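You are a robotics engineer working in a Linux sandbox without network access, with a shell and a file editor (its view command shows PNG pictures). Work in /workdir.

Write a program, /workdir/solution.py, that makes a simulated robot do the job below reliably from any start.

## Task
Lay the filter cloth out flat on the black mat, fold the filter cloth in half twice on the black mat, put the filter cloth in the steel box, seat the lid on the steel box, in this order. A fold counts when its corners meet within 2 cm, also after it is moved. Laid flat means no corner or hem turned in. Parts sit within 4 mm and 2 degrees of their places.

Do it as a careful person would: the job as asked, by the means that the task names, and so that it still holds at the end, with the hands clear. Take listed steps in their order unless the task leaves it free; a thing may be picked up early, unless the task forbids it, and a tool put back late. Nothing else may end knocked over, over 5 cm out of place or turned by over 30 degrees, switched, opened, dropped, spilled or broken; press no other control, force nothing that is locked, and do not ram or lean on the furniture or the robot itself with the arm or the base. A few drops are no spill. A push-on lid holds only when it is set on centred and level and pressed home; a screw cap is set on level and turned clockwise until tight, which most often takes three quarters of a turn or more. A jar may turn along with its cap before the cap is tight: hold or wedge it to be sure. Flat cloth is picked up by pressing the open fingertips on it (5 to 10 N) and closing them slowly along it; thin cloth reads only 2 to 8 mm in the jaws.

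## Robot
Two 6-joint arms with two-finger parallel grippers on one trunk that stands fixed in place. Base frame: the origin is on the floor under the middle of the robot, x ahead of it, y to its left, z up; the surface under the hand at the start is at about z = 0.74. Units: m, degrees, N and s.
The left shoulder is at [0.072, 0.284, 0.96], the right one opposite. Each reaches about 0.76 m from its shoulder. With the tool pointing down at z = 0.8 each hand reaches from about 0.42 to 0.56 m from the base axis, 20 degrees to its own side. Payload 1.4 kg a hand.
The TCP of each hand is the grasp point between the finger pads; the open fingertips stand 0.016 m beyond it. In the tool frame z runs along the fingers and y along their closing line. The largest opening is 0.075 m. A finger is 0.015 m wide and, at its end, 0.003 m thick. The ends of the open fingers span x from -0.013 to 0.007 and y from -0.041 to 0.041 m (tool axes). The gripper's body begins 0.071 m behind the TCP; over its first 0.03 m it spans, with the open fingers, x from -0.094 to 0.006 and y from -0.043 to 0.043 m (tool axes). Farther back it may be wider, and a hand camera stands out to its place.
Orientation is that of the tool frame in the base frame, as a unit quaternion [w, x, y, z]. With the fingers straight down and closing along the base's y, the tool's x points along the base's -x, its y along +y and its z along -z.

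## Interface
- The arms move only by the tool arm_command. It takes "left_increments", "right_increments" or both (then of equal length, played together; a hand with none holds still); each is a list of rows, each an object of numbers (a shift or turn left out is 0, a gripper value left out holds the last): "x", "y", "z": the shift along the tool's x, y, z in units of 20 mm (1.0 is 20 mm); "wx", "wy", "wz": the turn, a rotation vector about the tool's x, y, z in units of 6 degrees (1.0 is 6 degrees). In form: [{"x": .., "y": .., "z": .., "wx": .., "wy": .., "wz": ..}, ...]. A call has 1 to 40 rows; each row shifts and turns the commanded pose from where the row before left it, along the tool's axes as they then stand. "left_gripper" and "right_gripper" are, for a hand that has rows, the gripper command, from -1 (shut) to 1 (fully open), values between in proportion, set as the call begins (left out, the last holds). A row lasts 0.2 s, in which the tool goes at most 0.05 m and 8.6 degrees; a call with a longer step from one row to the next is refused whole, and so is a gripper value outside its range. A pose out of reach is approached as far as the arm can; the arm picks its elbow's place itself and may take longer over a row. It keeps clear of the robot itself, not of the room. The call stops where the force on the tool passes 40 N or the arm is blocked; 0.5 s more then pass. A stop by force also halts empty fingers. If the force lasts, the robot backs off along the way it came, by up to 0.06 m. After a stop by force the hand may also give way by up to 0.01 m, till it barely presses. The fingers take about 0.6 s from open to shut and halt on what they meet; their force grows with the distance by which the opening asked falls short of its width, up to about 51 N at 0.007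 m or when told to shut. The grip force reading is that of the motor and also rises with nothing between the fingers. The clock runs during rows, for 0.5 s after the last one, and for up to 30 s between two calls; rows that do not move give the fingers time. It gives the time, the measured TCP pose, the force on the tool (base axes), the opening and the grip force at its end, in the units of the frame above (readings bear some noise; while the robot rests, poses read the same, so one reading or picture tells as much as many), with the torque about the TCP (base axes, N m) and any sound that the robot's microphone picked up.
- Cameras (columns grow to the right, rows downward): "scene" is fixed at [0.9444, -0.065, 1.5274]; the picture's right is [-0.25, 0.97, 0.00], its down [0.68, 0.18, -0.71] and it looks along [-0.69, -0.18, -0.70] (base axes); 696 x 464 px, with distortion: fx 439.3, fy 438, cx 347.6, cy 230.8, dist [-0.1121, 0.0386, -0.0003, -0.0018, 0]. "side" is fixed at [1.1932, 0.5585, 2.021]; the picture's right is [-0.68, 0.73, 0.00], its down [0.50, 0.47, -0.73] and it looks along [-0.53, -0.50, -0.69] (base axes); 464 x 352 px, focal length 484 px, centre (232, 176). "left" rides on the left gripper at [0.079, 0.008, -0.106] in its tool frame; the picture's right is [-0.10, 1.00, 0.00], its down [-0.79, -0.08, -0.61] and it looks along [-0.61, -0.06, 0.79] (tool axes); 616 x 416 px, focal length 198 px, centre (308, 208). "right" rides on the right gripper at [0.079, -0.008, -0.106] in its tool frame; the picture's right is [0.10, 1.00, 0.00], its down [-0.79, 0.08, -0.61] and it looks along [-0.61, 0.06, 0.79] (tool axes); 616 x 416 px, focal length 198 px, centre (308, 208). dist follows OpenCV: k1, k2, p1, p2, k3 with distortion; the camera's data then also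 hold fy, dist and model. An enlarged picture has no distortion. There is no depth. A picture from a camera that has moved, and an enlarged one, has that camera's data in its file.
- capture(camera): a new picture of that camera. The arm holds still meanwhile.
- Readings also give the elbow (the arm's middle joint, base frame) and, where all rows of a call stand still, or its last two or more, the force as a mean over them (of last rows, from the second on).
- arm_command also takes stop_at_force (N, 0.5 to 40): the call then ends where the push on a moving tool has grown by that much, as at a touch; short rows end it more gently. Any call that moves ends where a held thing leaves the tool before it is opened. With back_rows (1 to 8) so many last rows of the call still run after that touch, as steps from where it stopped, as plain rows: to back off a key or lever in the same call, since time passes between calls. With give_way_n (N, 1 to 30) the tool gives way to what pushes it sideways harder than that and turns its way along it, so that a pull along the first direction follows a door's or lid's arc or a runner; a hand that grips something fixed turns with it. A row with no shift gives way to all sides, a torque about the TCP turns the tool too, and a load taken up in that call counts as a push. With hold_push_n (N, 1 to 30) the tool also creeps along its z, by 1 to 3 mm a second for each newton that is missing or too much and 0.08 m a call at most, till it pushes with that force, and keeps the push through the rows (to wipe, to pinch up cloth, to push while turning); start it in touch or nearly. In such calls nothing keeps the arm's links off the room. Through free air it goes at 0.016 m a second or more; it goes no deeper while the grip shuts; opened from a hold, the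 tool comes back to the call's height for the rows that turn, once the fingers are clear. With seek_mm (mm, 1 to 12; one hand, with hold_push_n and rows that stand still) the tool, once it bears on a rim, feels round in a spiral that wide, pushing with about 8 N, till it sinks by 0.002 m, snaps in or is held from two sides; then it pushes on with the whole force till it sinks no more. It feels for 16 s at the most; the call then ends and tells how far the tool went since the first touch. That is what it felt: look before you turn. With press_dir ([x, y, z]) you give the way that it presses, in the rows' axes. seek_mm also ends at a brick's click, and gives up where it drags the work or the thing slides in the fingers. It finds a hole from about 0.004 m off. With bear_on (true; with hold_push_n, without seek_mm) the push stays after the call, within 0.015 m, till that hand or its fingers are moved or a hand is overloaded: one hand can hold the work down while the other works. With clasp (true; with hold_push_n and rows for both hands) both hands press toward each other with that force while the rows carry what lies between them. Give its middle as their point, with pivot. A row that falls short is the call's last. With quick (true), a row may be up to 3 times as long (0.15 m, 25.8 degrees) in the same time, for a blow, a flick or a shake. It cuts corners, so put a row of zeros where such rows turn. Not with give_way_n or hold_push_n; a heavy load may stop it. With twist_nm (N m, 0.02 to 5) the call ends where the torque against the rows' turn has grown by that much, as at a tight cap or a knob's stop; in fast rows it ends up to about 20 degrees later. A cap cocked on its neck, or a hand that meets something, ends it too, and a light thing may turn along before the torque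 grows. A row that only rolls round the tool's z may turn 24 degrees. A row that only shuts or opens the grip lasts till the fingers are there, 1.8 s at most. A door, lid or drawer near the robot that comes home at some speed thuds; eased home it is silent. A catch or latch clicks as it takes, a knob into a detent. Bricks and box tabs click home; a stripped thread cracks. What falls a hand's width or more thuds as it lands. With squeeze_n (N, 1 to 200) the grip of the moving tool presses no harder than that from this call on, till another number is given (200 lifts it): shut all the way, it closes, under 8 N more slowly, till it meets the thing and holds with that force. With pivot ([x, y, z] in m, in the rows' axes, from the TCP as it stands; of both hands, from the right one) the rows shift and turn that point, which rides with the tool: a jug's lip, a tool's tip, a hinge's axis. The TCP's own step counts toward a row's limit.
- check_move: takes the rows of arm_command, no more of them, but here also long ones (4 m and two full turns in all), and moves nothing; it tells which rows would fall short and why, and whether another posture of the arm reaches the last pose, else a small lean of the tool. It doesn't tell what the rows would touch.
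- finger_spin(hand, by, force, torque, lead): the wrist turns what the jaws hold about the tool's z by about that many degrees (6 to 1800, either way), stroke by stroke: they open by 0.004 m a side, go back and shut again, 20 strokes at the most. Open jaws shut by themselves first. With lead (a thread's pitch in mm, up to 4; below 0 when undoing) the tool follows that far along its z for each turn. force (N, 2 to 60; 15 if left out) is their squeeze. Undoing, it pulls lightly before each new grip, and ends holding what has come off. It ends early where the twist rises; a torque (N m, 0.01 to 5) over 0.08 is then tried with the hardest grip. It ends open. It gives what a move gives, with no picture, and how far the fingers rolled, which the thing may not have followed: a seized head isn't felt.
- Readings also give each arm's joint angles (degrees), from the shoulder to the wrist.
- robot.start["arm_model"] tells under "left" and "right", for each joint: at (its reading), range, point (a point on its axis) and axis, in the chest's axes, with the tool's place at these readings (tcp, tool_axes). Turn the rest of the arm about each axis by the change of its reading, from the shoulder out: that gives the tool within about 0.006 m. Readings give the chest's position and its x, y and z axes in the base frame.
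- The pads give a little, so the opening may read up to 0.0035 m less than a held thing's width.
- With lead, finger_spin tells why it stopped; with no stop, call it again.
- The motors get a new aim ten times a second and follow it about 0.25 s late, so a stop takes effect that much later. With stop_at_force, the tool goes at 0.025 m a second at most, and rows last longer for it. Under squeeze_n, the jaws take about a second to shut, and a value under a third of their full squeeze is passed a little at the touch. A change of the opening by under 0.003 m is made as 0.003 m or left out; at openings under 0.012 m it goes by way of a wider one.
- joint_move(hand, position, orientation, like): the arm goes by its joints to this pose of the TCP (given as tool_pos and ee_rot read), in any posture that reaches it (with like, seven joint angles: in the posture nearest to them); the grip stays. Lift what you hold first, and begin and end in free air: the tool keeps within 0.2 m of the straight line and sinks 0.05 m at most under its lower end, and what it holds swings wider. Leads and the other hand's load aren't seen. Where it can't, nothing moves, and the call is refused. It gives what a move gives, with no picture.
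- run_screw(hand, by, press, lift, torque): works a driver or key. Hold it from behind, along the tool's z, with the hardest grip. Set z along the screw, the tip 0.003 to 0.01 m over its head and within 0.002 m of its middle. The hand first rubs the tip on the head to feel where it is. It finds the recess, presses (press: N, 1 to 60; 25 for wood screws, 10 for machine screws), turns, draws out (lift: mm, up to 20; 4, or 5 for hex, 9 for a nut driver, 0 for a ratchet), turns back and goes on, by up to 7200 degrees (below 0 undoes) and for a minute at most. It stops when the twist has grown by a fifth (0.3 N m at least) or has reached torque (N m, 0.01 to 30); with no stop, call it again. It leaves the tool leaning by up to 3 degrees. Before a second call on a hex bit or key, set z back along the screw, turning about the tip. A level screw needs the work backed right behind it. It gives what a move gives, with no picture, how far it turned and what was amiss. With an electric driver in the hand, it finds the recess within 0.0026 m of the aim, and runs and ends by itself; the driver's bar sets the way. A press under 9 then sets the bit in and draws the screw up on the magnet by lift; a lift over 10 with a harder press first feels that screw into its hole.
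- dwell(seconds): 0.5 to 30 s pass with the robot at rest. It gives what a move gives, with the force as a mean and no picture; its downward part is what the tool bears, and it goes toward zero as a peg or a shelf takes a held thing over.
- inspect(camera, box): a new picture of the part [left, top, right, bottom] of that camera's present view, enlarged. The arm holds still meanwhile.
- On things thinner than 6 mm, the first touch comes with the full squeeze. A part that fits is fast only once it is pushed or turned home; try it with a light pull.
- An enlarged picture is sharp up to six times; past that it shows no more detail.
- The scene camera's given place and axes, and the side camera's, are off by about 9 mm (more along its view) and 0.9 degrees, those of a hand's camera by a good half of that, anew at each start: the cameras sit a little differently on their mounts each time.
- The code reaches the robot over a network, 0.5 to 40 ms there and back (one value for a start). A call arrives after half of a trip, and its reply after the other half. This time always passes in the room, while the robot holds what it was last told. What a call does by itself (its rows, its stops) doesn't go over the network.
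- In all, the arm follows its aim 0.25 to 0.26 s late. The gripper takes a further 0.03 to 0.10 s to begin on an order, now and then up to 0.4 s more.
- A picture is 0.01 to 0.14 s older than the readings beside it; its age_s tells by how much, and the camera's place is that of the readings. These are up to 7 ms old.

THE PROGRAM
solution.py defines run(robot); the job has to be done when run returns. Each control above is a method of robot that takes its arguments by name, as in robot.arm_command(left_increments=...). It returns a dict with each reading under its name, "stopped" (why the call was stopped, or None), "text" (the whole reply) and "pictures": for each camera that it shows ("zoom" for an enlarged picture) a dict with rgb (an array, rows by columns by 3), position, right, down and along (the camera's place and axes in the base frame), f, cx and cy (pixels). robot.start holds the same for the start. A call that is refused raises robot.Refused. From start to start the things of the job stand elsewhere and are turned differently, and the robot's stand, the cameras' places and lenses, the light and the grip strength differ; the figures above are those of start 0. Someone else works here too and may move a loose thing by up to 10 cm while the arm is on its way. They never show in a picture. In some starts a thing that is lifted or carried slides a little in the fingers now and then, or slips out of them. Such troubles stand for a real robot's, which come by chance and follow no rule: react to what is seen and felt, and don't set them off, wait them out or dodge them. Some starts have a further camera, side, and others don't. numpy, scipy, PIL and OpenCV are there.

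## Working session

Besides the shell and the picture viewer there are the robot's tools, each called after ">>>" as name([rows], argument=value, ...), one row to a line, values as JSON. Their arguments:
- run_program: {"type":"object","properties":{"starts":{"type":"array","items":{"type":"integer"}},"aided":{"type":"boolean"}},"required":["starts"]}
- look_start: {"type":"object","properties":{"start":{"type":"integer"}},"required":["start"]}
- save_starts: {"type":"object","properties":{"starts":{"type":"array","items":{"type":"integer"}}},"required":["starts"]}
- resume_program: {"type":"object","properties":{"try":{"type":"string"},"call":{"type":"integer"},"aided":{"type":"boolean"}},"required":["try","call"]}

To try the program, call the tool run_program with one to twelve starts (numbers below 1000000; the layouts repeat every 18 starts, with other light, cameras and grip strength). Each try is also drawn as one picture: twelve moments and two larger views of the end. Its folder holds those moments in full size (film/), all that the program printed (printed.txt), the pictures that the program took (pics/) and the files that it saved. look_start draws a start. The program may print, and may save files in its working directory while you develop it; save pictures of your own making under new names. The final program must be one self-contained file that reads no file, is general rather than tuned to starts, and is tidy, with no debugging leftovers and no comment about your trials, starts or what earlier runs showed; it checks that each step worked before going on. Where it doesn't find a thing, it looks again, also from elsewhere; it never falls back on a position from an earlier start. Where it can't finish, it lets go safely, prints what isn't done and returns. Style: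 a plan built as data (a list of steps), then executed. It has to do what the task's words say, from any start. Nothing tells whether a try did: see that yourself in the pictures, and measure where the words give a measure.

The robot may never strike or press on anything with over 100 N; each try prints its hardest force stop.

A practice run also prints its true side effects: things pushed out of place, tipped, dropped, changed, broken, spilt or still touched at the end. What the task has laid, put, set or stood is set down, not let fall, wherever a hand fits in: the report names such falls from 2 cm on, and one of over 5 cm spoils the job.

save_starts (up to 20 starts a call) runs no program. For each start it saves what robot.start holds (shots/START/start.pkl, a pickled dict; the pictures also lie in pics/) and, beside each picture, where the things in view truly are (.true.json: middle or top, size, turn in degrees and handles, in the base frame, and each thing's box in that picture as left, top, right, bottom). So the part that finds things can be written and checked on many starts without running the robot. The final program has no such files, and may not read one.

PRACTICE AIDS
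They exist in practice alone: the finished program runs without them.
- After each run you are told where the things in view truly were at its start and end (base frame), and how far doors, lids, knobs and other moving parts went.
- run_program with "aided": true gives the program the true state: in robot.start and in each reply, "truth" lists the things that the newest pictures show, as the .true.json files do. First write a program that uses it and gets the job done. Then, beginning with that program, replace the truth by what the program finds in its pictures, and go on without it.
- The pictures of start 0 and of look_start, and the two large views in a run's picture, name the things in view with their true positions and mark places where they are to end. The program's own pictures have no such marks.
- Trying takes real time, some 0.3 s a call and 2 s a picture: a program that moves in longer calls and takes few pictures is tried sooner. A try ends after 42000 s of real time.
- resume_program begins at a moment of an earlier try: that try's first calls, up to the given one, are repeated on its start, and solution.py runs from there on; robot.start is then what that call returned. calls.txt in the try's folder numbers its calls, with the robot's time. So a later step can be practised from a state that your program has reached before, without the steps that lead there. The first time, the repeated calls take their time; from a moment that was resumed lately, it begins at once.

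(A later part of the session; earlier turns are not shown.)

View /workdir/dev/t.png

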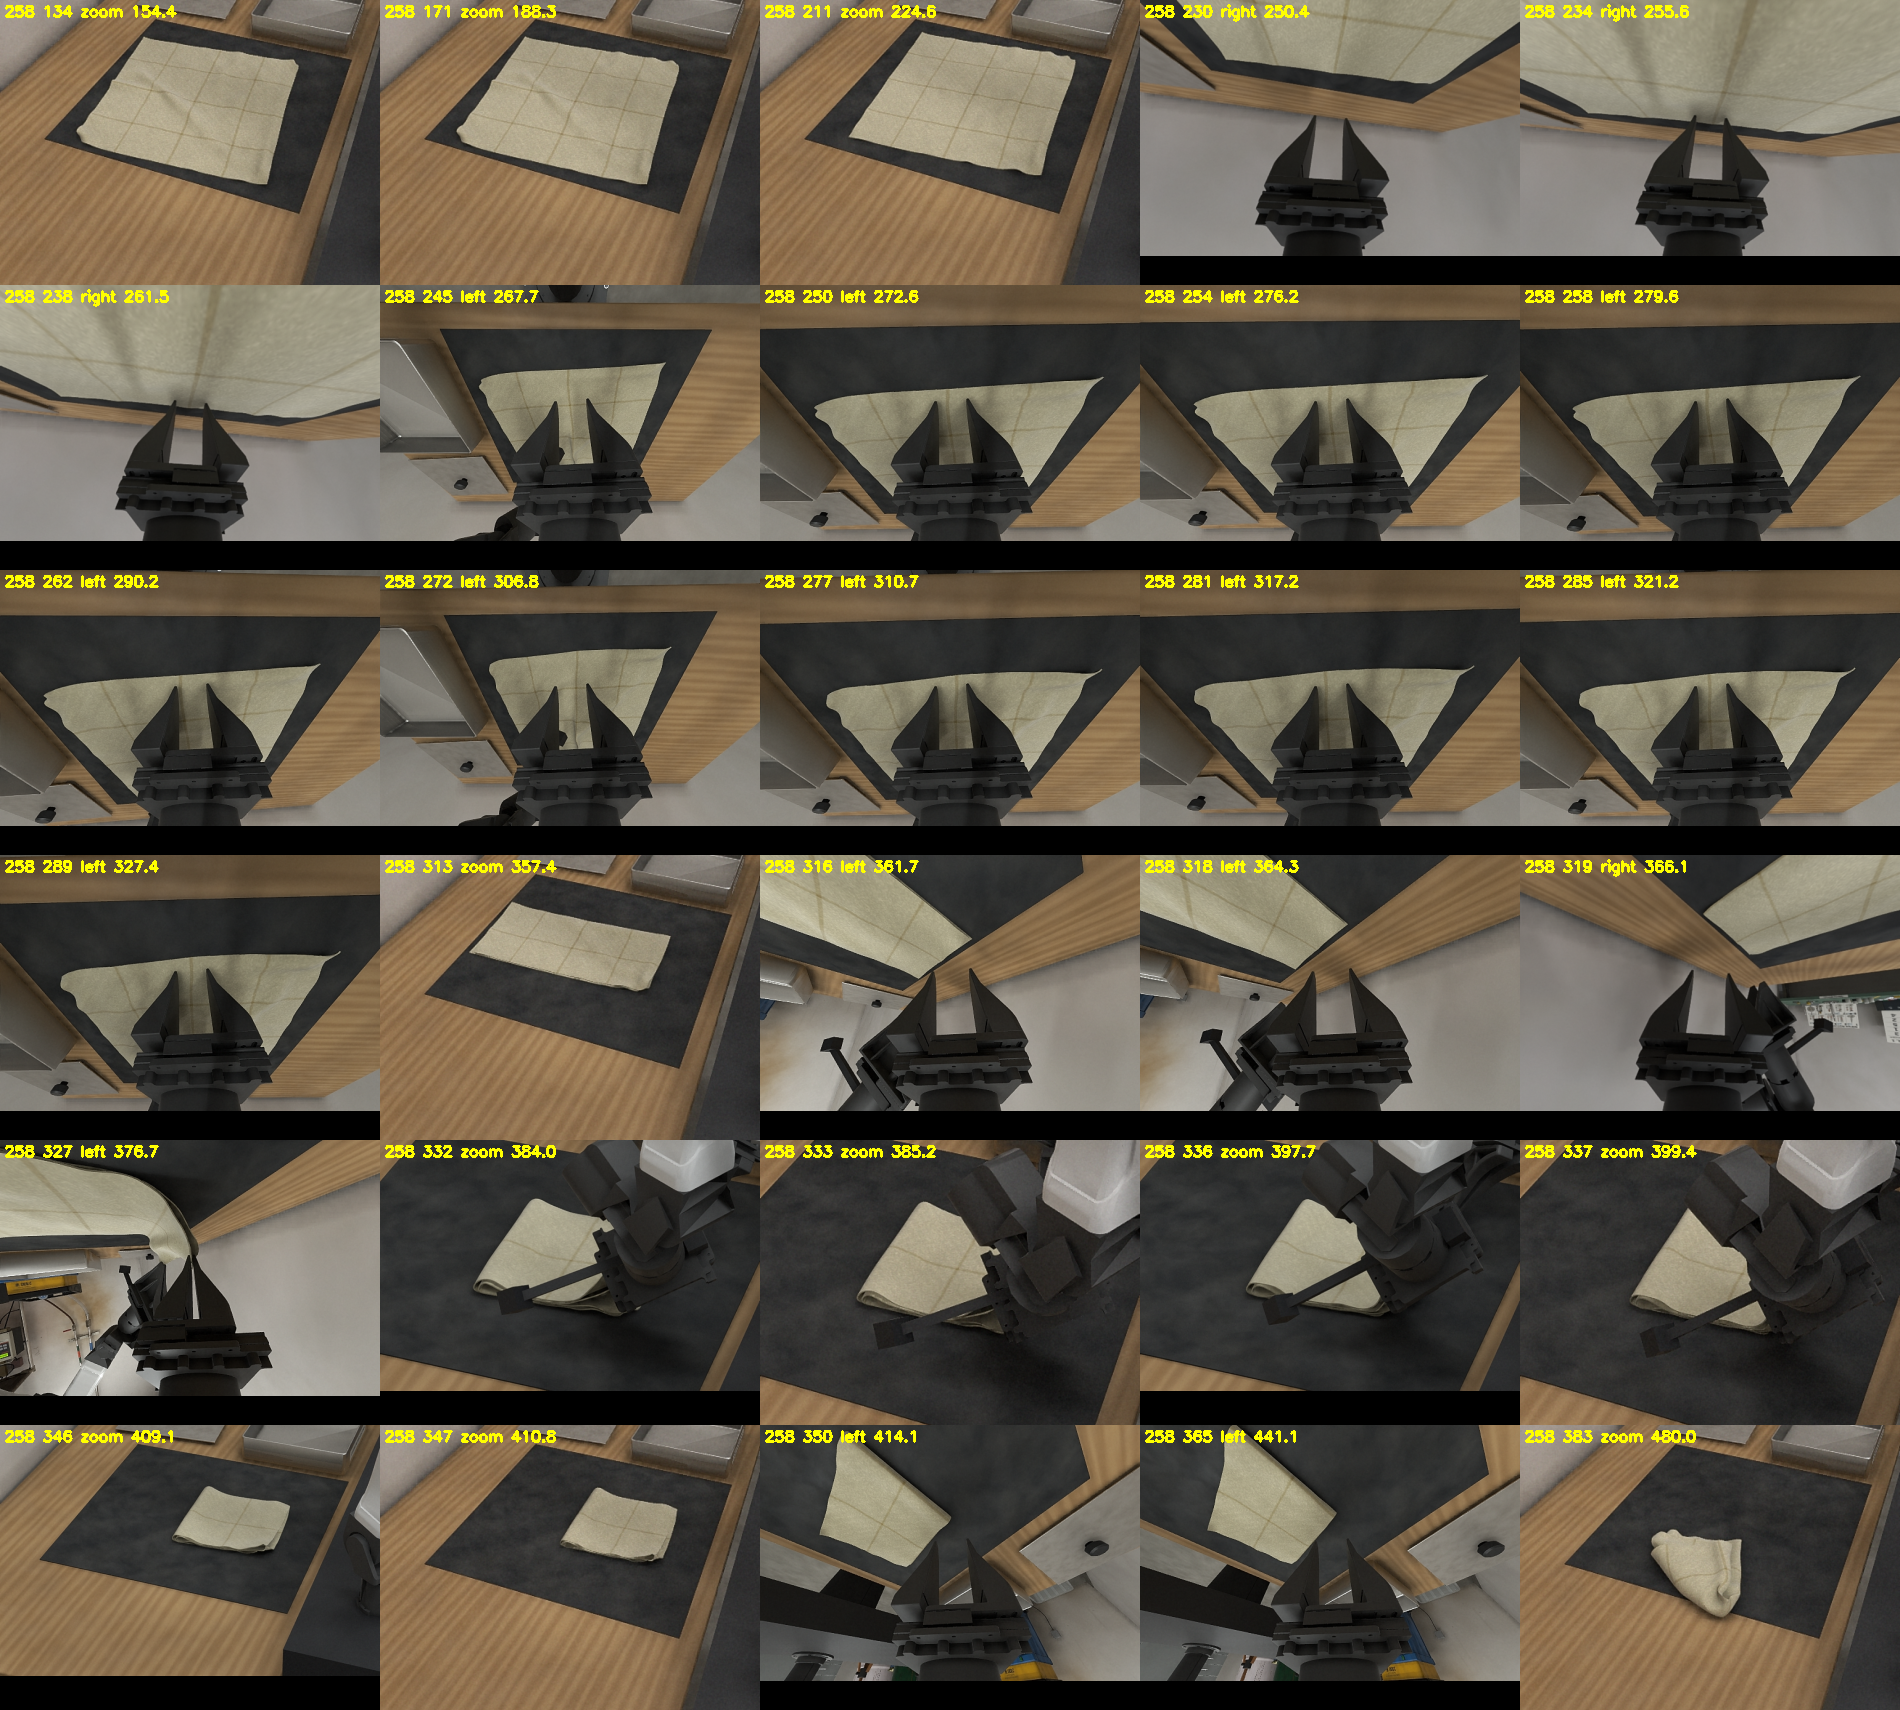

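```bash
cd /workdir; cat src/c_survey.py src/e_setup.py src/z_run.py; cat runs/061_start258/pics/342_left.json; cat runs/061_start258/pics/000_scene.json
```

```text
# ---------------------------------------------------------------- self-calibration

FINGER_ENDS = np.array([[0.005, -0.039, 0.016], [0.005, 0.039, 0.016]])
HANDS = ('left', 'right')


def robust_fit(residuals, covariance, guess, noise):
    """Most likely parameters under a Gaussian prior round zero and heavy-tailed residuals."""
    prior, x = np.linalg.inv(covariance), guess.copy()
    start = residuals(x)
    slopes = np.array([(residuals(x + 1e-5 * e) - start) / 1e-5 for e in np.eye(len(x))]).T
    for _ in range(8):
        error = residuals(x)
        weight = 1 / (noise ** 2 + (1.4 * error) ** 2)
        information = prior + (slopes.T * weight) @ slopes
        x = x - np.linalg.solve(information, prior @ x + (slopes.T * weight) @ error)
    return x, np.linalg.inv(information)


class Survey:
    """A Kalman estimate of how the stand, the cameras and the joints truly sit, learnt from pictures."""

    def __init__(self, start, mat_middle, mat_turn):
        stand = np.r_[-about_z(-mat_turn)[:2, :2] @ mat_middle, -mat_turn]
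        camera = [0.007] * 3 + [rad(0.7)] * 3
        arm = [rad(1.5)] * 6 + [0.002] * 3 + [rad(0.8)] * 3 + [0.004] * 3 + [rad(0.5)] * 3
        parts = [('stand', stand, [0.03, 0.03, rad(3)]), ('table', TABLE_SIDES, [0.008] * 4),
                 ('scene', np.zeros(6), camera), ('side', np.zeros(6), camera),
                 ('left', np.zeros(18), arm), ('right', np.zeros(18), arm)]
        ends = np.cumsum([len(mean) for _, mean, _ in parts])
        self.part = {name: np.arange(end - len(mean), end) for (name, mean, _), end in zip(parts, ends)}
        self.x = np.concatenate([mean for _, mean, _ in parts])
        self.covariance = np.diag(np.concatenate([spread for _, _, spread in parts]) ** 2)
        self.foot, self.mount, self.white, self.fixed = {}, {}, {}, {}
        chest = np.array(start['chest position'])
        for name in HANDS:
            model, view = start['arm_model'][name], View(name, start['pictures'][name])
            axes = Rotation.from_matrix(np.transpose(model['tool_axes'])).as_matrix()
            self.foot[name] = chest + np.r_[model['point'][0][:2], 0]
            self.mount[name] = (axes.T @ (view.read_place - chest - model['tcp']), axes.T @ view.read_axes)
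            body = view.tint()[int(0.92 * len(view.rgb)):, int(view.centre[0]) - 25:int(view.centre[0]) + 25]
            self.white[name] = np.median(body.reshape(-1, 2), 0) - GRIPPER_TINT

    def stand(self, x=None):
        tx, ty, angle = (self.x if x is None else x)[self.part['stand']]
        return np.array([tx, ty, 0]), about_z(angle)

    def foot_pose(self, name, x=None):
        x = self.x if x is None else x
        shift, swing = self.stand(x)
        own = x[self.part[name]]
        return shift + swing @ (self.foot[name] + own[6:9]), swing @ turn(own[9:12])

    def tool_pose(self, name, q, x=None):
        x = self.x if x is None else x
        foot, lean = self.foot_pose(name, x)
        tcp, axes = chain(q + x[self.part[name]][:6])[3:]
        return foot + lean @ tcp, lean @ axes

    def joints_for(self, name, tcp, axes):
        foot, lean = self.foot_pose(name)
        return solve_chain(lean.T @ (tcp - foot), lean.T @ axes) - self.x[self.part[name]][:6]

    def mount_pose(self, name, x=None):
        own = (self.x if x is None else x)[self.part[name]]
        return self.mount[name][0] + own[12:15], turn(own[15:18]) @ self.mount[name][1]

    def camera_pose(self, view, x):
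        if view.q is None:
            shift, swing = self.stand(x)
            own = x[self.part[view.camera]]
            return shift + swing @ (view.read_place + own[:3]), swing @ turn(own[3:]) @ view.read_axes
        tcp, axes = self.tool_pose(view.camera, view.q, x)
        place, camera_axes = self.mount_pose(view.camera, x)
        return tcp + axes @ place, axes @ camera_axes

    def view(self, camera, data):
        view = View(camera, data)
        view.white = self.white.get(camera, np.zeros(2))
        if camera in HANDS:
            place, camera_axes = self.mount[camera]
            axes = view.read_axes @ camera_axes.T
            view.q = solve_chain(view.read_place - axes @ place - self.foot[camera], axes)
        view.place, view.axes = self.camera_pose(view, self.x)
        return view

    def slopes(self, function, names):
        """How a function of the estimate changes with the named parts of it."""
        slopes = np.zeros((len(function(self.x)), len(self.x)))
        for i in np.concatenate([self.part[name] for name in names]):
            step = np.eye(len(self.x))[i] * 1e-5
            slopes[:, i] = (function(self.x + step) - function(self.x - step)) / 2e-5
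        return slopes

    def absorb(self, slopes, before, change, after):
        """Take in that a linear function of the estimate, spread as before, proved to be change, spread as after."""
        gain = self.covariance @ slopes.T @ np.linalg.inv(before)
        self.x = self.x + gain @ change
        self.covariance = self.covariance - gain @ (before - after) @ gain.T

    def register(self, view):
        """Fit the view's pose to the sides of the mat and the table, and learn from it."""
        place, axes, table = view.place, view.axes, self.x[self.part['table']]

        def deviation(x):
            other_place, other_axes = self.camera_pose(view, x)
            return np.r_[other_place - place, turn_vector(other_axes @ axes.T), x[self.part['table']] - table]

        def pose(change):
            return place + change[:3], turn(change[3:6]) @ axes

        slopes = self.slopes(deviation, ('stand', 'table', view.camera))
        play = [0.0002] * 3 + [rad(0.01)] * 3 if view.q is None else [0.0012] * 3 + [rad(0.2)] * 3
        before = slopes @ self.covariance @ slopes.T + np.diag(np.r_[play, [0.001] * 4] ** 2)
        spread = np.sqrt(before.diagonal())
        widest = np.clip(2.5 * view.focal[0] * (spread[:3].max() / (place[2] - MAT_Z) + spread[3:6].max()), 6, 26)
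        change = np.zeros(10)
        for reach in (widest, widest / 2.5, 3):
            view.place, view.axes = pose(change)
            found = find_sides(view, round(reach), table + change[6:])
            if len(found) < 15:
                view.place, view.axes = place, axes
                return False
            side, found_at = found[:, 0].astype(int), change[6:].copy()

            def residuals(trial):
                moved = ((side >= 4) * (trial[6:] - found_at)[side % 4])[:, None] * SIDE_NORMALS[side % 4]
                return ((view.project(found[:, 1:4] + moved, pose(trial)) - found[:, 4:6]) * found[:, 6:]).sum(1)

            change, after = robust_fit(residuals, before, change, max(reach / 5, 0.8))
        if np.median(np.abs(residuals(change))) > 0.7 or change @ np.linalg.solve(before, change) > 45:
            view.place, view.axes = place, axes
            return False
        self.absorb(slopes, before, change, after)
        view.place, view.axes = pose(change)
        return True

    def register_fingers(self, name, views):
        """Learn where a hand's camera sits from the open fingers, which stay dark in every view."""
        view = views[0]
        bright = np.max([v.logs[..., 1] for v in views], 0)

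        def ends(x):
            return view.project(FINGER_ENDS, self.mount_pose(name, x)).ravel()

        seen = []
        for u, v in ends(self.x).reshape(2, 2).astype(int):
            patch = cv2.resize(np.exp(bright[v - 20:v + 40, u - 24:u + 24]), None, fx=4, fy=4,
                               interpolation=cv2.INTER_CUBIC)
            dark, light = np.percentile(patch[160:], 10), np.median(patch[:80])
            _, labels, stats, _ = cv2.connectedComponentsWithStats(np.uint8(patch < 0.55 * dark + 0.45 * light))
            if light < 1.6 * dark or len(stats) < 2:
                return False
            rows, columns = np.nonzero(labels == 1 + stats[1:, cv2.CC_STAT_AREA].argmax())
            if rows.min() == 0:
                return False
            seen += [u - 24 + (columns[rows < rows.min() + 6].mean() + 0.5) / 4, v - 20 + rows.min() / 4 - 0.5]
        slopes, noise = self.slopes(ends, (name,)), np.eye(4) * 0.8 ** 2
        before = slopes @ self.covariance @ slopes.T
        share = before @ np.linalg.inv(before + noise)
        surprise = seen - ends(self.x)
        if surprise @ np.linalg.solve(before + noise, surprise) > 30:
            return False
        self.absorb(slopes, before, share @ surprise, before - share @ before)
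        return True


# ---------------------------------------------------------------- getting ready

def start_survey(robot):
    """Find the mat and fit the fixed cameras to it."""
    pictures = dict(robot.start['pictures'])
    fixed = [name for name in ('scene', 'side') if name in pictures]
    for camera in fixed * 3:
        view = View(camera, pictures[camera])
        mat = find_mat(view)
        if mat is not None:
            break
        pictures[camera] = robot.capture(camera=camera)['pictures'][camera]
    else:
        raise Failed('the mat is not in view')
    survey = Survey(robot.start, *mat)
    survey.white[camera] = view.white
    for camera in fixed:
        view = survey.view(camera, pictures[camera])
        measure_white(view)
        survey.register(view)
        measure_white(view)
        survey.white[camera] = view.white
        survey.fixed[camera] = pictures[camera]
    return survey


def survey_poses(hand):
    """Poses high over the table from which the hand's camera sees the sides of the mat."""
    middle = hand.outward((0, 0))
    inward = -1 if hand.name == 'left' else 1
    poses = []
    for swing, reach, height, tilt, roll in ((-18, 0.33, 0.27, 8, 25), (-12, 0.42, 0.20, 12, -20),
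                                             (-25, 0.47, 0.16, 20, 60), (-22, 0.40, 0.25, 42, 0)):
        way = middle + inward * rad(swing)
        poses.append(hand.reach(at(hand.foot[:2] + reach * direction(way), height),
                                grip_axes(way + inward * rad(roll), rad(tilt), way)))
    return poses


def learn_arms(rig):
    """Show each hand's camera the mat from several poses."""
    views = {hand: [] for hand in rig.hands}
    for poses in zip(*[survey_poses(hand) for hand in rig.hands]):
        rig.swing(dict(zip(rig.hands, poses)))
        for hand in rig.hands:
            view = rig.look(hand.name)
            if view.registered and measure_white(view):
                rig.survey.white[hand.name] = view.white
            views[hand].append(view)
    for hand in rig.hands:
        rig.survey.register_fingers(hand.name, views[hand])


def run(robot):
    left = PLAN
    try:
        rig = Rig(robot, start_survey(robot))
        learn_arms(rig)
        left = execute(Job(rig), PLAN)
    except (Failed, robot.Refused) as trouble:
        print(trouble)
    print('Not done: ' + '; '.join(step.name for step in left) if left else 'Done.')
{"position": [0.1702, 0.2288, 1.1505], "right": [0.6339, 0.7722, 0.0428], "down": [0.2751, -0.2769, 0.9206], "along": [0.7228, -0.5718, -0.3881], "f": 197.7, "cx": 308.0, "cy": 208.0, "age_s": 0.027}{"position": [-0.097, 1.3615, 1.7455], "right": [-0.9473, -0.3202, 0.0], "down": [-0.1716, 0.5076, -0.8443], "along": [0.2704, -0.7999, -0.5358], "f": 561.4, "cx": 347.6, "cy": 230.8, "fy": 559.8, "dist": [-0.1121, 0.0386, -0.0003, -0.0018, 0], "model": "radial", "age_s": 0.109}
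```

```bash
cd /workdir; cat src/f_cloth_vision.py src/b_pictures.py
```

```text
# ---------------------------------------------------------------- seeing the cloth

TABLE_GRID = Grid((-0.30, -0.47), (0.37, 0.50), 0.001)
QUADRANTS = ((-1, 1), (1, 1), (1, -1), (-1, -1))


def disc(radius):
    return cv2.getStructuringElement(cv2.MORPH_ELLIPSE, (2 * radius + 1,) * 2)


def largest_patch(mask):
    """The outline of the mask's largest patch as (row, column) cells, and the patch with its holes filled."""
    outlines = cv2.findContours(np.uint8(mask), cv2.RETR_EXTERNAL, cv2.CHAIN_APPROX_NONE)[0]
    filled = np.zeros(mask.shape, np.uint8)
    if not outlines:
        return np.zeros((0, 2)), filled > 0
    outline = max(outlines, key=cv2.contourArea)
    return outline[:, 0, ::-1], cv2.drawContours(filled, [outline], 0, 1, -1) > 0


def table_pixels(view):
    """Where the view shows the table top or what lies on it."""
    rows, columns = view.rgb.shape[:2]
    pixels = np.stack(np.meshgrid(np.arange(2, columns, 4), np.arange(2, rows, 4)), -1)
    xy = view.on_plane(pixels)[..., :2]
    on_table = (xy @ SIDE_NORMALS[:, :2].T < TABLE_SIDES + [-0.005, 0.03, 0.03, 0]).all(-1)
    return cv2.resize(np.uint8(on_table), (columns, rows), interpolation=cv2.INTER_NEAREST) > 0


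def cloth_pixels(view):
    """Where the view shows the cloth: bright, and of a hue that no blend of wood and grey has."""
    logs = np.log(cv2.GaussianBlur(view.rgb.astype(np.float32), (0, 0), 2.0) + 4)
    tint = logs[..., :2] - logs[..., 1:] - view.white
    hue, light = tint[..., 1] - 1.47 * tint[..., 0], view.logs[..., 1]
    usable = table_pixels(view) & (view.rgb[..., 2] < 246)
    plain = usable & (hue < 0.055)
    if plain.sum() > 2000:
        hue = hue - np.median(hue[plain])
    hued = usable & (hue > 0.045) & (tint[..., 1] > 0.08) & ((view.rgb[..., 0] < 248) | (tint[..., 1] < 0.25))
    sure = cv2.erode(np.uint8(hued), disc(4)) > 0
    if sure.sum() < 30:
        return np.zeros(light.shape, bool)
    level = np.percentile(light[sure], 60)
    dark = plain & (light < level - 0.5) & view.grey() & ~view.hidden
    floor = np.median(light[dark]) + 0.2 if dark.sum() > 2000 else level - 0.7
    core = cv2.morphologyEx(np.uint8(hued & (light > floor)), cv2.MORPH_OPEN, disc(2))
    rim = ((cv2.dilate(core, disc(3)) > 0) & (light > np.maximum(cv2.dilate(light, disc(3)) - 0.42, floor))
           & (view.tint()[..., 0] < 0.14) & (tint[..., 1] > 0.09))
    mask = np.uint8(rim | (cv2.erode(core, disc(3)) > 0))
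    return cv2.medianBlur(cv2.morphologyEx(mask, cv2.MORPH_CLOSE, disc(2)), 3) > 0


class Outline:
    """The cloth's outline on the mat's plane, as points a millimetre apart, counter-clockwise."""

    def __init__(self, mask):
        cells, self.mask = largest_patch(mask)
        self.area = self.mask.sum() * TABLE_GRID.step ** 2
        self.points = np.zeros((0, 2))
        if self.area > 5e-4:
            xy = gaussian_filter1d(TABLE_GRID.place(cells), 1.0, axis=0, mode='wrap')
            xy = xy if cv2.contourArea(np.float32(xy), True) > 0 else xy[::-1]
            along = np.r_[0, np.cumsum(norm(np.diff(xy, axis=0), axis=1))]
            self.points = np.stack([np.interp(np.arange(0, along[-1], 0.001), along, c) for c in xy.T], 1)
            self.middle = TABLE_GRID.place(np.argwhere(self.mask).mean(0))

    def peaks(self, arm, widest):
        """Where the outline, taken at this scale, turns left most sharply."""
        if len(self.points) < 4 * arm:
            return []
        ahead, behind = (unit(np.roll(self.points, -k, 0) - self.points) for k in (arm, -arm))
        angles = np.arctan2((left_of(ahead) * behind).sum(1), (ahead * behind).sum(1)) % (2 * np.pi)
        return np.flatnonzero((angles == minimum_filter1d(angles, arm, mode='wrap')) & (angles < widest))

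    def square_corner(self, index):
        """The corner that the sides round this point of the outline would make, were its tip not turned."""
        def fitted(wider, missing):
            rough = Corner(np.roll(self.points, -index, 0), 36 + 2 * wider, 80 + 2 * wider, 1.5 * missing)
            start = self.nearest(self.crossing(rough.xy, rough.inward))
            return Corner(np.roll(self.points, -start, 0), 27 + wider, 70 + wider, missing)

        corner = fitted(0, 0.02)
        if corner.doubt < 6 or len(self.points) < 900:
            return corner
        return min(corner, fitted(22, 0.04), key=lambda corner: corner.doubt)

    @cached_property
    def corners(self):
        """The pointed places of the outline, and the square corners whose tips stand up or are turned in."""
        pointed = [Corner(np.roll(self.points, -k, 0), 4, 32, 0.001) for k in self.peaks(22, rad(135))]
        cropped = [self.square_corner(k) for k in self.peaks(55, rad(122))]
        corners = []
        for corner in sorted(pointed + [c for c in cropped if c.doubt < 7 and c.blunt > 0.003], key=lambda c: c.doubt):
            if all(norm(corner.xy - other.xy) > 0.03 for other in corners):
                corners.append(corner)
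        return corners

    def nearest(self, xy):
        return int(norm(self.points - xy, axis=1).argmin())

    def crossing(self, xy, along):
        """The place nearest to xy where the outline crosses the line through it."""
        aside = np.abs((self.points - xy) @ left_of(along))
        return self.points[(norm(self.points - xy, axis=1) + 10 * aside).argmin()]

    def bulge(self, start, end, skip=0.0):
        """How far the outline strays from the straight line between two of its places, the shorter way round."""
        first, last = sorted((self.nearest(start), self.nearest(end)))
        arc = min(self.points[first:last + 1], np.vstack([self.points[last:], self.points[:first + 1]]), key=len)
        middle = np.minimum(norm(arc - start, axis=1), norm(arc - end, axis=1)) >= skip
        return np.abs((arc[middle] - start) @ left_of(unit(end - start))).max(initial=0)

    def squared(self, way):
        """The direction of the side that runs most nearly that way, taking the outline for a rectangle."""
        if len(self.points) < 300:
            raise Failed('the cloth is not in view')
        angle = rad(cv2.minAreaRect(np.float32(self.points))[2])
        return direction(heading(way) + wrap(angle - heading(way), np.pi / 2))

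    def quad(self, ahead):
        """The outline's corners near-left, far-left, far-right and near-right, taking it for a rectangle."""
        ahead = self.squared(ahead)
        return [self.square_corner((self.points @ (a * ahead + b * left_of(ahead))).argmax()) for a, b in QUADRANTS]


class Corner:
    """A corner of an outline that starts there: where its sides meet, how much of its tip is missing, how sure it is."""

    def __init__(self, points, first, last, missing):
        sides, anchors, wobble = [], [], 0
        for stretch in (points[first:last], points[-first:-last:-1]):
            anchor, way = stretch.mean(0), np.linalg.svd(stretch - stretch.mean(0))[2][0]
            wobble = max(wobble, np.abs((stretch - anchor) @ left_of(way)).max())
            sides.append(way * np.sign(way @ (stretch[-1] - stretch[0])))
            anchors.append(anchor)
        steps = np.linalg.lstsq(np.transpose([sides[0], -sides[1]]), anchors[1] - anchors[0], rcond=None)[0]
        crossing = anchors[0] + steps[0] * sides[0]
        self.inward = unit(sides[0] + sides[1])
        tip = min(np.vstack([points[:last], points[-last:]]), key=lambda xy: xy @ self.inward)
        self.blunt = max((tip - crossing) @ self.inward, 0)
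        self.xy = tip if self.blunt == 0 else crossing if self.blunt < missing + 0.003 else points[0]
        self.handle = self.xy + max((points[0] - self.xy) @ self.inward - 0.012, 0) * self.inward
        self.angle = np.arccos(np.clip(sides[0] @ sides[1], -1, 1))
        self.doubt = (((self.angle - np.pi / 2) / rad(12)) ** 2 + (max(self.blunt - missing, 0) / 0.0015) ** 2
                      + (wobble / 0.0015) ** 2 + missing / 0.01)


def cloth_outline(views):
    """The outline of what some view shows as cloth and no view shows as bare."""
    cloth, bare = False, False
    for view in views:
        pixels, light = cloth_pixels(view), view.logs[..., 1]
        pale = ~pixels & ~view.wood() & (light > (np.median(light[pixels]) - 0.3 if pixels.any() else np.inf))
        unknown = view.hidden | (cv2.dilate(cv2.erode(np.uint8(pale), disc(2)), disc(4)) > 0)
        shown = cv2.morphologyEx(np.uint8(TABLE_GRID.draw(view, pixels, MAT_Z + 0.001) > 0.5), cv2.MORPH_CLOSE, disc(9))
        filled, known = largest_patch(shown)[1], TABLE_GRID.draw(view, ~unknown, MAT_Z + 0.001) > 0.9
        cloth, bare = cloth | filled, bare | known & ~filled & (shown == 0)
    return Outline(cv2.morphologyEx(np.uint8(cloth & ~bare), cv2.MORPH_OPEN, disc(1)))


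def twill(view, outline, ahead):
    """Which way the ribs of the open cloth's weave slant: above zero where it is limp from near right to far left."""
    ahead, steps = outline.squared(ahead), np.arange(-0.125, 0.125, 0.001)
    spots = outline.middle + steps[:, None, None] * ahead + steps[:, None] * left_of(ahead)
    light = view.sample(view.logs.mean(2), view.project(np.dstack([spots, np.full(spots.shape[:2], MAT_Z + 0.002)])))
    light = light - cv2.GaussianBlur(light, (0, 0), 6)

    def ribs(angle):
        waves = [cv2.getGaborKernel((49, 49), 8, angle, 10, 1, phase, cv2.CV_32F) for phase in (0, np.pi / 2)]
        return np.median(np.hypot(*[cv2.filter2D(light, -1, wave) for wave in waves]))

    return np.log(ribs(np.pi / 4) / ribs(-np.pi / 4))


def printed_line(views, xy, along, stretch, height, reach):
    """The point abreast of xy on the line that is printed along this stretch from it; None if none shows."""
    across = np.arange(-reach - 0.006, reach + 0.006, 0.0005)
    spots = xy + np.linspace(*stretch, 17)[:, None, None] * along + across[:, None] * left_of(along)
    offsets = []
    for view in views:
        pixels = view.project(np.dstack([spots, np.full(spots.shape[:2], MAT_Z + height)]))
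        if view.inside(pixels).all() and not view.sample(np.uint8(view.hidden), pixels).any():
            blue = gaussian_filter1d(view.sample(view.logs[..., 2] - view.logs[..., 0], pixels).mean(0), 2)
            dip = np.minimum(blue[:-24], blue[24:]) - blue[12:-12]
            offsets += [across[12 + dip.argmax()]] if dip.max() > 0.012 else []
    return xy + np.median(offsets) * left_of(along) if offsets else None


# ---------------------------------------------------------------- pictures

WOOD_TINT = np.array([0.225, 0.33])
GRIPPER_TINT = np.array([0.035, 0.035])
GRIPPER_OUTLINE = np.array([[-0.36, -0.22], [-0.86, 0.40], [-0.62, 0.85], [-0.45, 1.1], [0.45, 1.1],
                            [0.62, 0.85], [0.86, 0.40], [0.36, -0.22]])


class View:
    """One picture with its lens and its camera's pose in the mat frame."""

    def __init__(self, camera, data):
        self.camera, self.rgb = camera, data['rgb']
        self.focal = np.array([data['f'], data.get('fy', data['f'])])
        self.centre = np.array([data['cx'], data['cy']])
        self.lens = np.array(data.get('dist', np.zeros(5)), float)
        self.read_place = np.array(data['position'], float)
        self.read_axes = Rotation.from_matrix(np.column_stack([data['right'], data['down'], data['along']])).as_matrix()
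        self.place, self.axes = self.read_place, self.read_axes
        self.white = np.zeros(2)
        self.q, self.hidden = None, np.zeros(self.rgb.shape[:2], bool)
        self.logs = np.log(cv2.GaussianBlur(self.rgb.astype(np.float32), (0, 0), 0.8) + 4)

    def project(self, points, pose=None):
        place, axes = pose or (self.place, self.axes)
        local = (np.asarray(points, float) - place) @ axes
        flat = local[..., :2] / np.maximum(local[..., 2:], 1e-3)
        if self.lens.any():
            k1, k2, p1, p2, k3 = self.lens
            x, y = flat[..., 0], flat[..., 1]
            r2 = np.minimum(x * x + y * y, 2.0)
            gain = 1 + k1 * r2 + k2 * r2 ** 2 + k3 * r2 ** 3
            flat = np.stack([x * gain + 2 * p1 * x * y + p2 * (r2 + 2 * x * x),
                             y * gain + p1 * (r2 + 2 * y * y) + 2 * p2 * x * y], -1)
        return flat * self.focal + self.centre

    def rays(self, pixels):
        pixels = np.asarray(pixels, float)
        flat = (pixels - self.centre) / self.focal
        if self.lens.any():
            flat = cv2.undistortPoints(flat.reshape(-1, 1, 2), np.eye(3), self.lens).reshape(flat.shape)
        return unit(np.concatenate([flat, np.ones_like(flat[..., :1])], -1) @ self.axes.T)

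    def on_plane(self, pixels, z=MAT_Z):
        rays = self.rays(pixels)
        return self.place + rays * (z - self.place[2]) / np.minimum(rays[..., 2:], -1e-3)

    def inside(self, pixels, margin=1):
        height, width = self.rgb.shape[:2]
        return ((pixels > margin) & (pixels < np.array([width, height]) - margin)).all(-1)

    def sample(self, image, pixels):
        return map_coordinates(image, [pixels[..., 1] - 0.5, pixels[..., 0] - 0.5], order=1, mode='nearest')

    def tint(self):
        """Log colour ratios red/green and green/blue, free of the camera's colour cast."""
        return self.logs[..., :2] - self.logs[..., 1:] - self.white.astype(np.float32)

    def wood(self):
        tint = self.tint()
        return (tint[..., 0] > 0.145) & (tint[..., 1] > 0.22) & (tint[..., 0] < 0.36) & (tint[..., 1] < 0.5)

    def grey(self):
        return (np.abs(self.tint() - 0.015) < 0.085).all(-1)

    def clear_of_gripper(self):
        """False where a hand camera may see its own gripper."""
        mask = np.ones(self.rgb.shape[:2], np.uint8)
        if self.q is not None:
            cv2.fillPoly(mask, [np.int32(GRIPPER_OUTLINE * self.focal + self.centre)], 0)
        return mask > 0


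class Grid:
    """A raster on a level plane; rows run along x and columns along y."""

    def __init__(self, low, high, step):
        self.low, self.step = np.array(low, float), step
        self.xy = np.stack(np.meshgrid(*[np.arange(a, b, step) for a, b in zip(low, high)], indexing='ij'), -1)

    def cell(self, xy):
        return (np.asarray(xy)[..., :2] - self.low) / self.step

    def place(self, cell):
        return self.low + np.asarray(cell) * self.step

    def draw(self, view, image, z=MAT_Z, outside=0.0):
        """The image as it would look from straight above, were all of it at height z."""
        points = np.concatenate([self.xy, np.full_like(self.xy[..., :1], z)], -1)
        pixels = (view.project(points) - 0.5).astype(np.float32)
        return cv2.remap(image.astype(np.float32), pixels[..., 0], pixels[..., 1], cv2.INTER_LINEAR,
                         borderValue=(outside,) * 3)

    def read(self, image, xy):
        cell = self.cell(xy)
        return map_coordinates(image.astype(np.float32), [cell[..., 0], cell[..., 1]], order=1, mode='nearest')


def match_mat(view, grid):
    """How well the view shows a dark mat on a wooden table at best, with the mat's middle and turn for that."""
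    wood = view.wood()
    dark = view.grey() & (view.logs[..., 1] < np.median(view.logs[..., 1][wood]) - 0.4)
    wood, dark = grid.draw(view, wood), grid.draw(view, dark)
    best = (-np.inf,)
    for angle in rad(np.arange(-80, 81, 2.5)):
        xy = Grid((-0.62, -0.62), (0.625, 0.625), 0.01).xy @ about_z(angle)[:2, :2]
        beyond = (xy @ SIDE_NORMALS[:, :2].T - TABLE_SIDES).max(-1)
        mat = (np.abs(xy) < MAT_HALF).all(-1)
        wood_shape = ((beyond < 0) & ~mat) * 1.0 - 2.0 * mat - 1.0 * ((beyond > 0.02) & (beyond < 0.08))
        score = (cv2.matchTemplate(wood, np.float32(wood_shape), cv2.TM_CCORR)
                 + cv2.matchTemplate(dark, np.float32(mat), cv2.TM_CCORR))
        cell = np.unravel_index(score.argmax(), score.shape)
        if score[cell] > best[0]:
            best = (score[cell], grid.place(np.array(cell) + 62), angle)
    return best


def find_mat(view):
    """The mat's middle and turn in the base frame; the camera's colour cast is set by the tint that proves to be wood."""
    grid = Grid((-0.5, -1.2), (1.4, 1.0), 0.01)
    tints = grid.draw(view, view.tint(), outside=-9)[45:135, 50:180].reshape(-1, 2)
    counts, a, b = np.histogram2d(*tints.T, bins=30, range=[[0.05, 0.45], [0.15, 0.55]])
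    counts = cv2.GaussianBlur(counts, (0, 0), 1)
    peaks = np.argwhere((counts == cv2.dilate(counts, np.ones((5, 5)))) & (counts > 5))
    for i, j in sorted(peaks, key=lambda peak: -counts[tuple(peak)]):
        view.white = np.array([a[i:i + 2].mean(), b[j:j + 2].mean()]) - WOOD_TINT
        score, *mat = match_mat(view, grid)
        if score > 2000:
            return mat
    return None


def measure_white(view):
    """Set the view's colour cast from what it shows of the mat and the table; False if too little."""
    xy = Grid((-0.24, -0.45), (0.35, 0.45), 0.01).xy.reshape(-1, 2)
    pixels = view.project(np.c_[xy, np.full(len(xy), MAT_Z)])
    seen = view.inside(pixels)
    xy, (columns, rows) = xy[seen], pixels[seen].astype(int).T
    tint, clear = view.tint()[rows, columns], view.clear_of_gripper()[rows, columns]
    on_mat = (np.abs(xy) < MAT_HALF - 0.02).all(1) & view.grey()[rows, columns] & clear
    on_wood = (np.abs(xy) > MAT_HALF + 0.02).any(1) & view.wood()[rows, columns]
    casts = np.vstack([tint[on_mat], tint[on_wood] - WOOD_TINT])
    if len(casts) < 150:
        return False
    view.white = view.white + np.median(casts, 0)
    return True


def find_sides(view, reach, table):
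    """Points on the sides of the mat (0-3) and the table (4-7), each with its pixel and normal."""
    redness = np.exp(view.logs[..., 0] - view.white[0]) - np.exp(view.logs[..., 2] + view.white[1])
    wood, grey = view.wood().astype(np.float32), view.grey().astype(np.float32)
    clear = view.clear_of_gripper().astype(np.float32)
    steps = np.arange(-reach - 4, reach + 4.1, 0.5)
    found = []
    for side in range(8):
        sides, z = (np.tile(MAT_HALF, 2), MAT_Z) if side < 4 else (table, MAT_Z - 0.002)
        outward, along = SIDE_NORMALS[side % 4], SIDE_NORMALS[(side + 1) % 4]
        if side >= 4 and view.place @ outward > sides[side % 4] - 0.01:
            continue
        spots = np.linspace(0.015 - sides[(side + 3) % 4], sides[(side + 1) % 4] - 0.015, 32)
        points = outward * sides[side % 4] + spots[:, None] * along + z * UP
        pixels = view.project(points)
        normals = left_of(unit(view.project(points + 1e-3 * along) - pixels))
        to_wood = view.project(points + 1e-3 * outward * (1 if side < 4 else -1)) - pixels
        normals *= np.sign((to_wood * normals).sum(1))[:, None]
        lines = pixels[:, None] + steps[:, None] * normals[:, None]
        value, is_wood, is_grey, usable = (view.sample(image, lines) for image in (redness, wood, grey, clear))
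        usable = usable * view.inside(lines)
        fit = is_wood[:, 14:] * is_grey[:, :-14] * usable[:, 14:] * usable[:, :-14]
        rise = (value[:, 8:-6] - value[:, 6:-8]) * (fit > 0.7) / (1 + (steps[7:-7] / reach) ** 2)
        for i in np.flatnonzero((rise.max(1) > 2) & ((points - view.place) @ view.axes[:, 2] > 0.05)):
            k = rise[i].argmax() + 7
            ramp = value[i, k - 5:k + 6]
            if ramp[-1] - ramp[0] > 15:
                offset = steps[k - 5] + 0.5 * (((ramp[-1] - ramp) / (ramp[-1] - ramp[0])).sum() - 0.5)
                found.append(np.r_[side, points[i], pixels[i] + offset * normals[i], normals[i]])
    return np.array(found).reshape(-1, 8)
```

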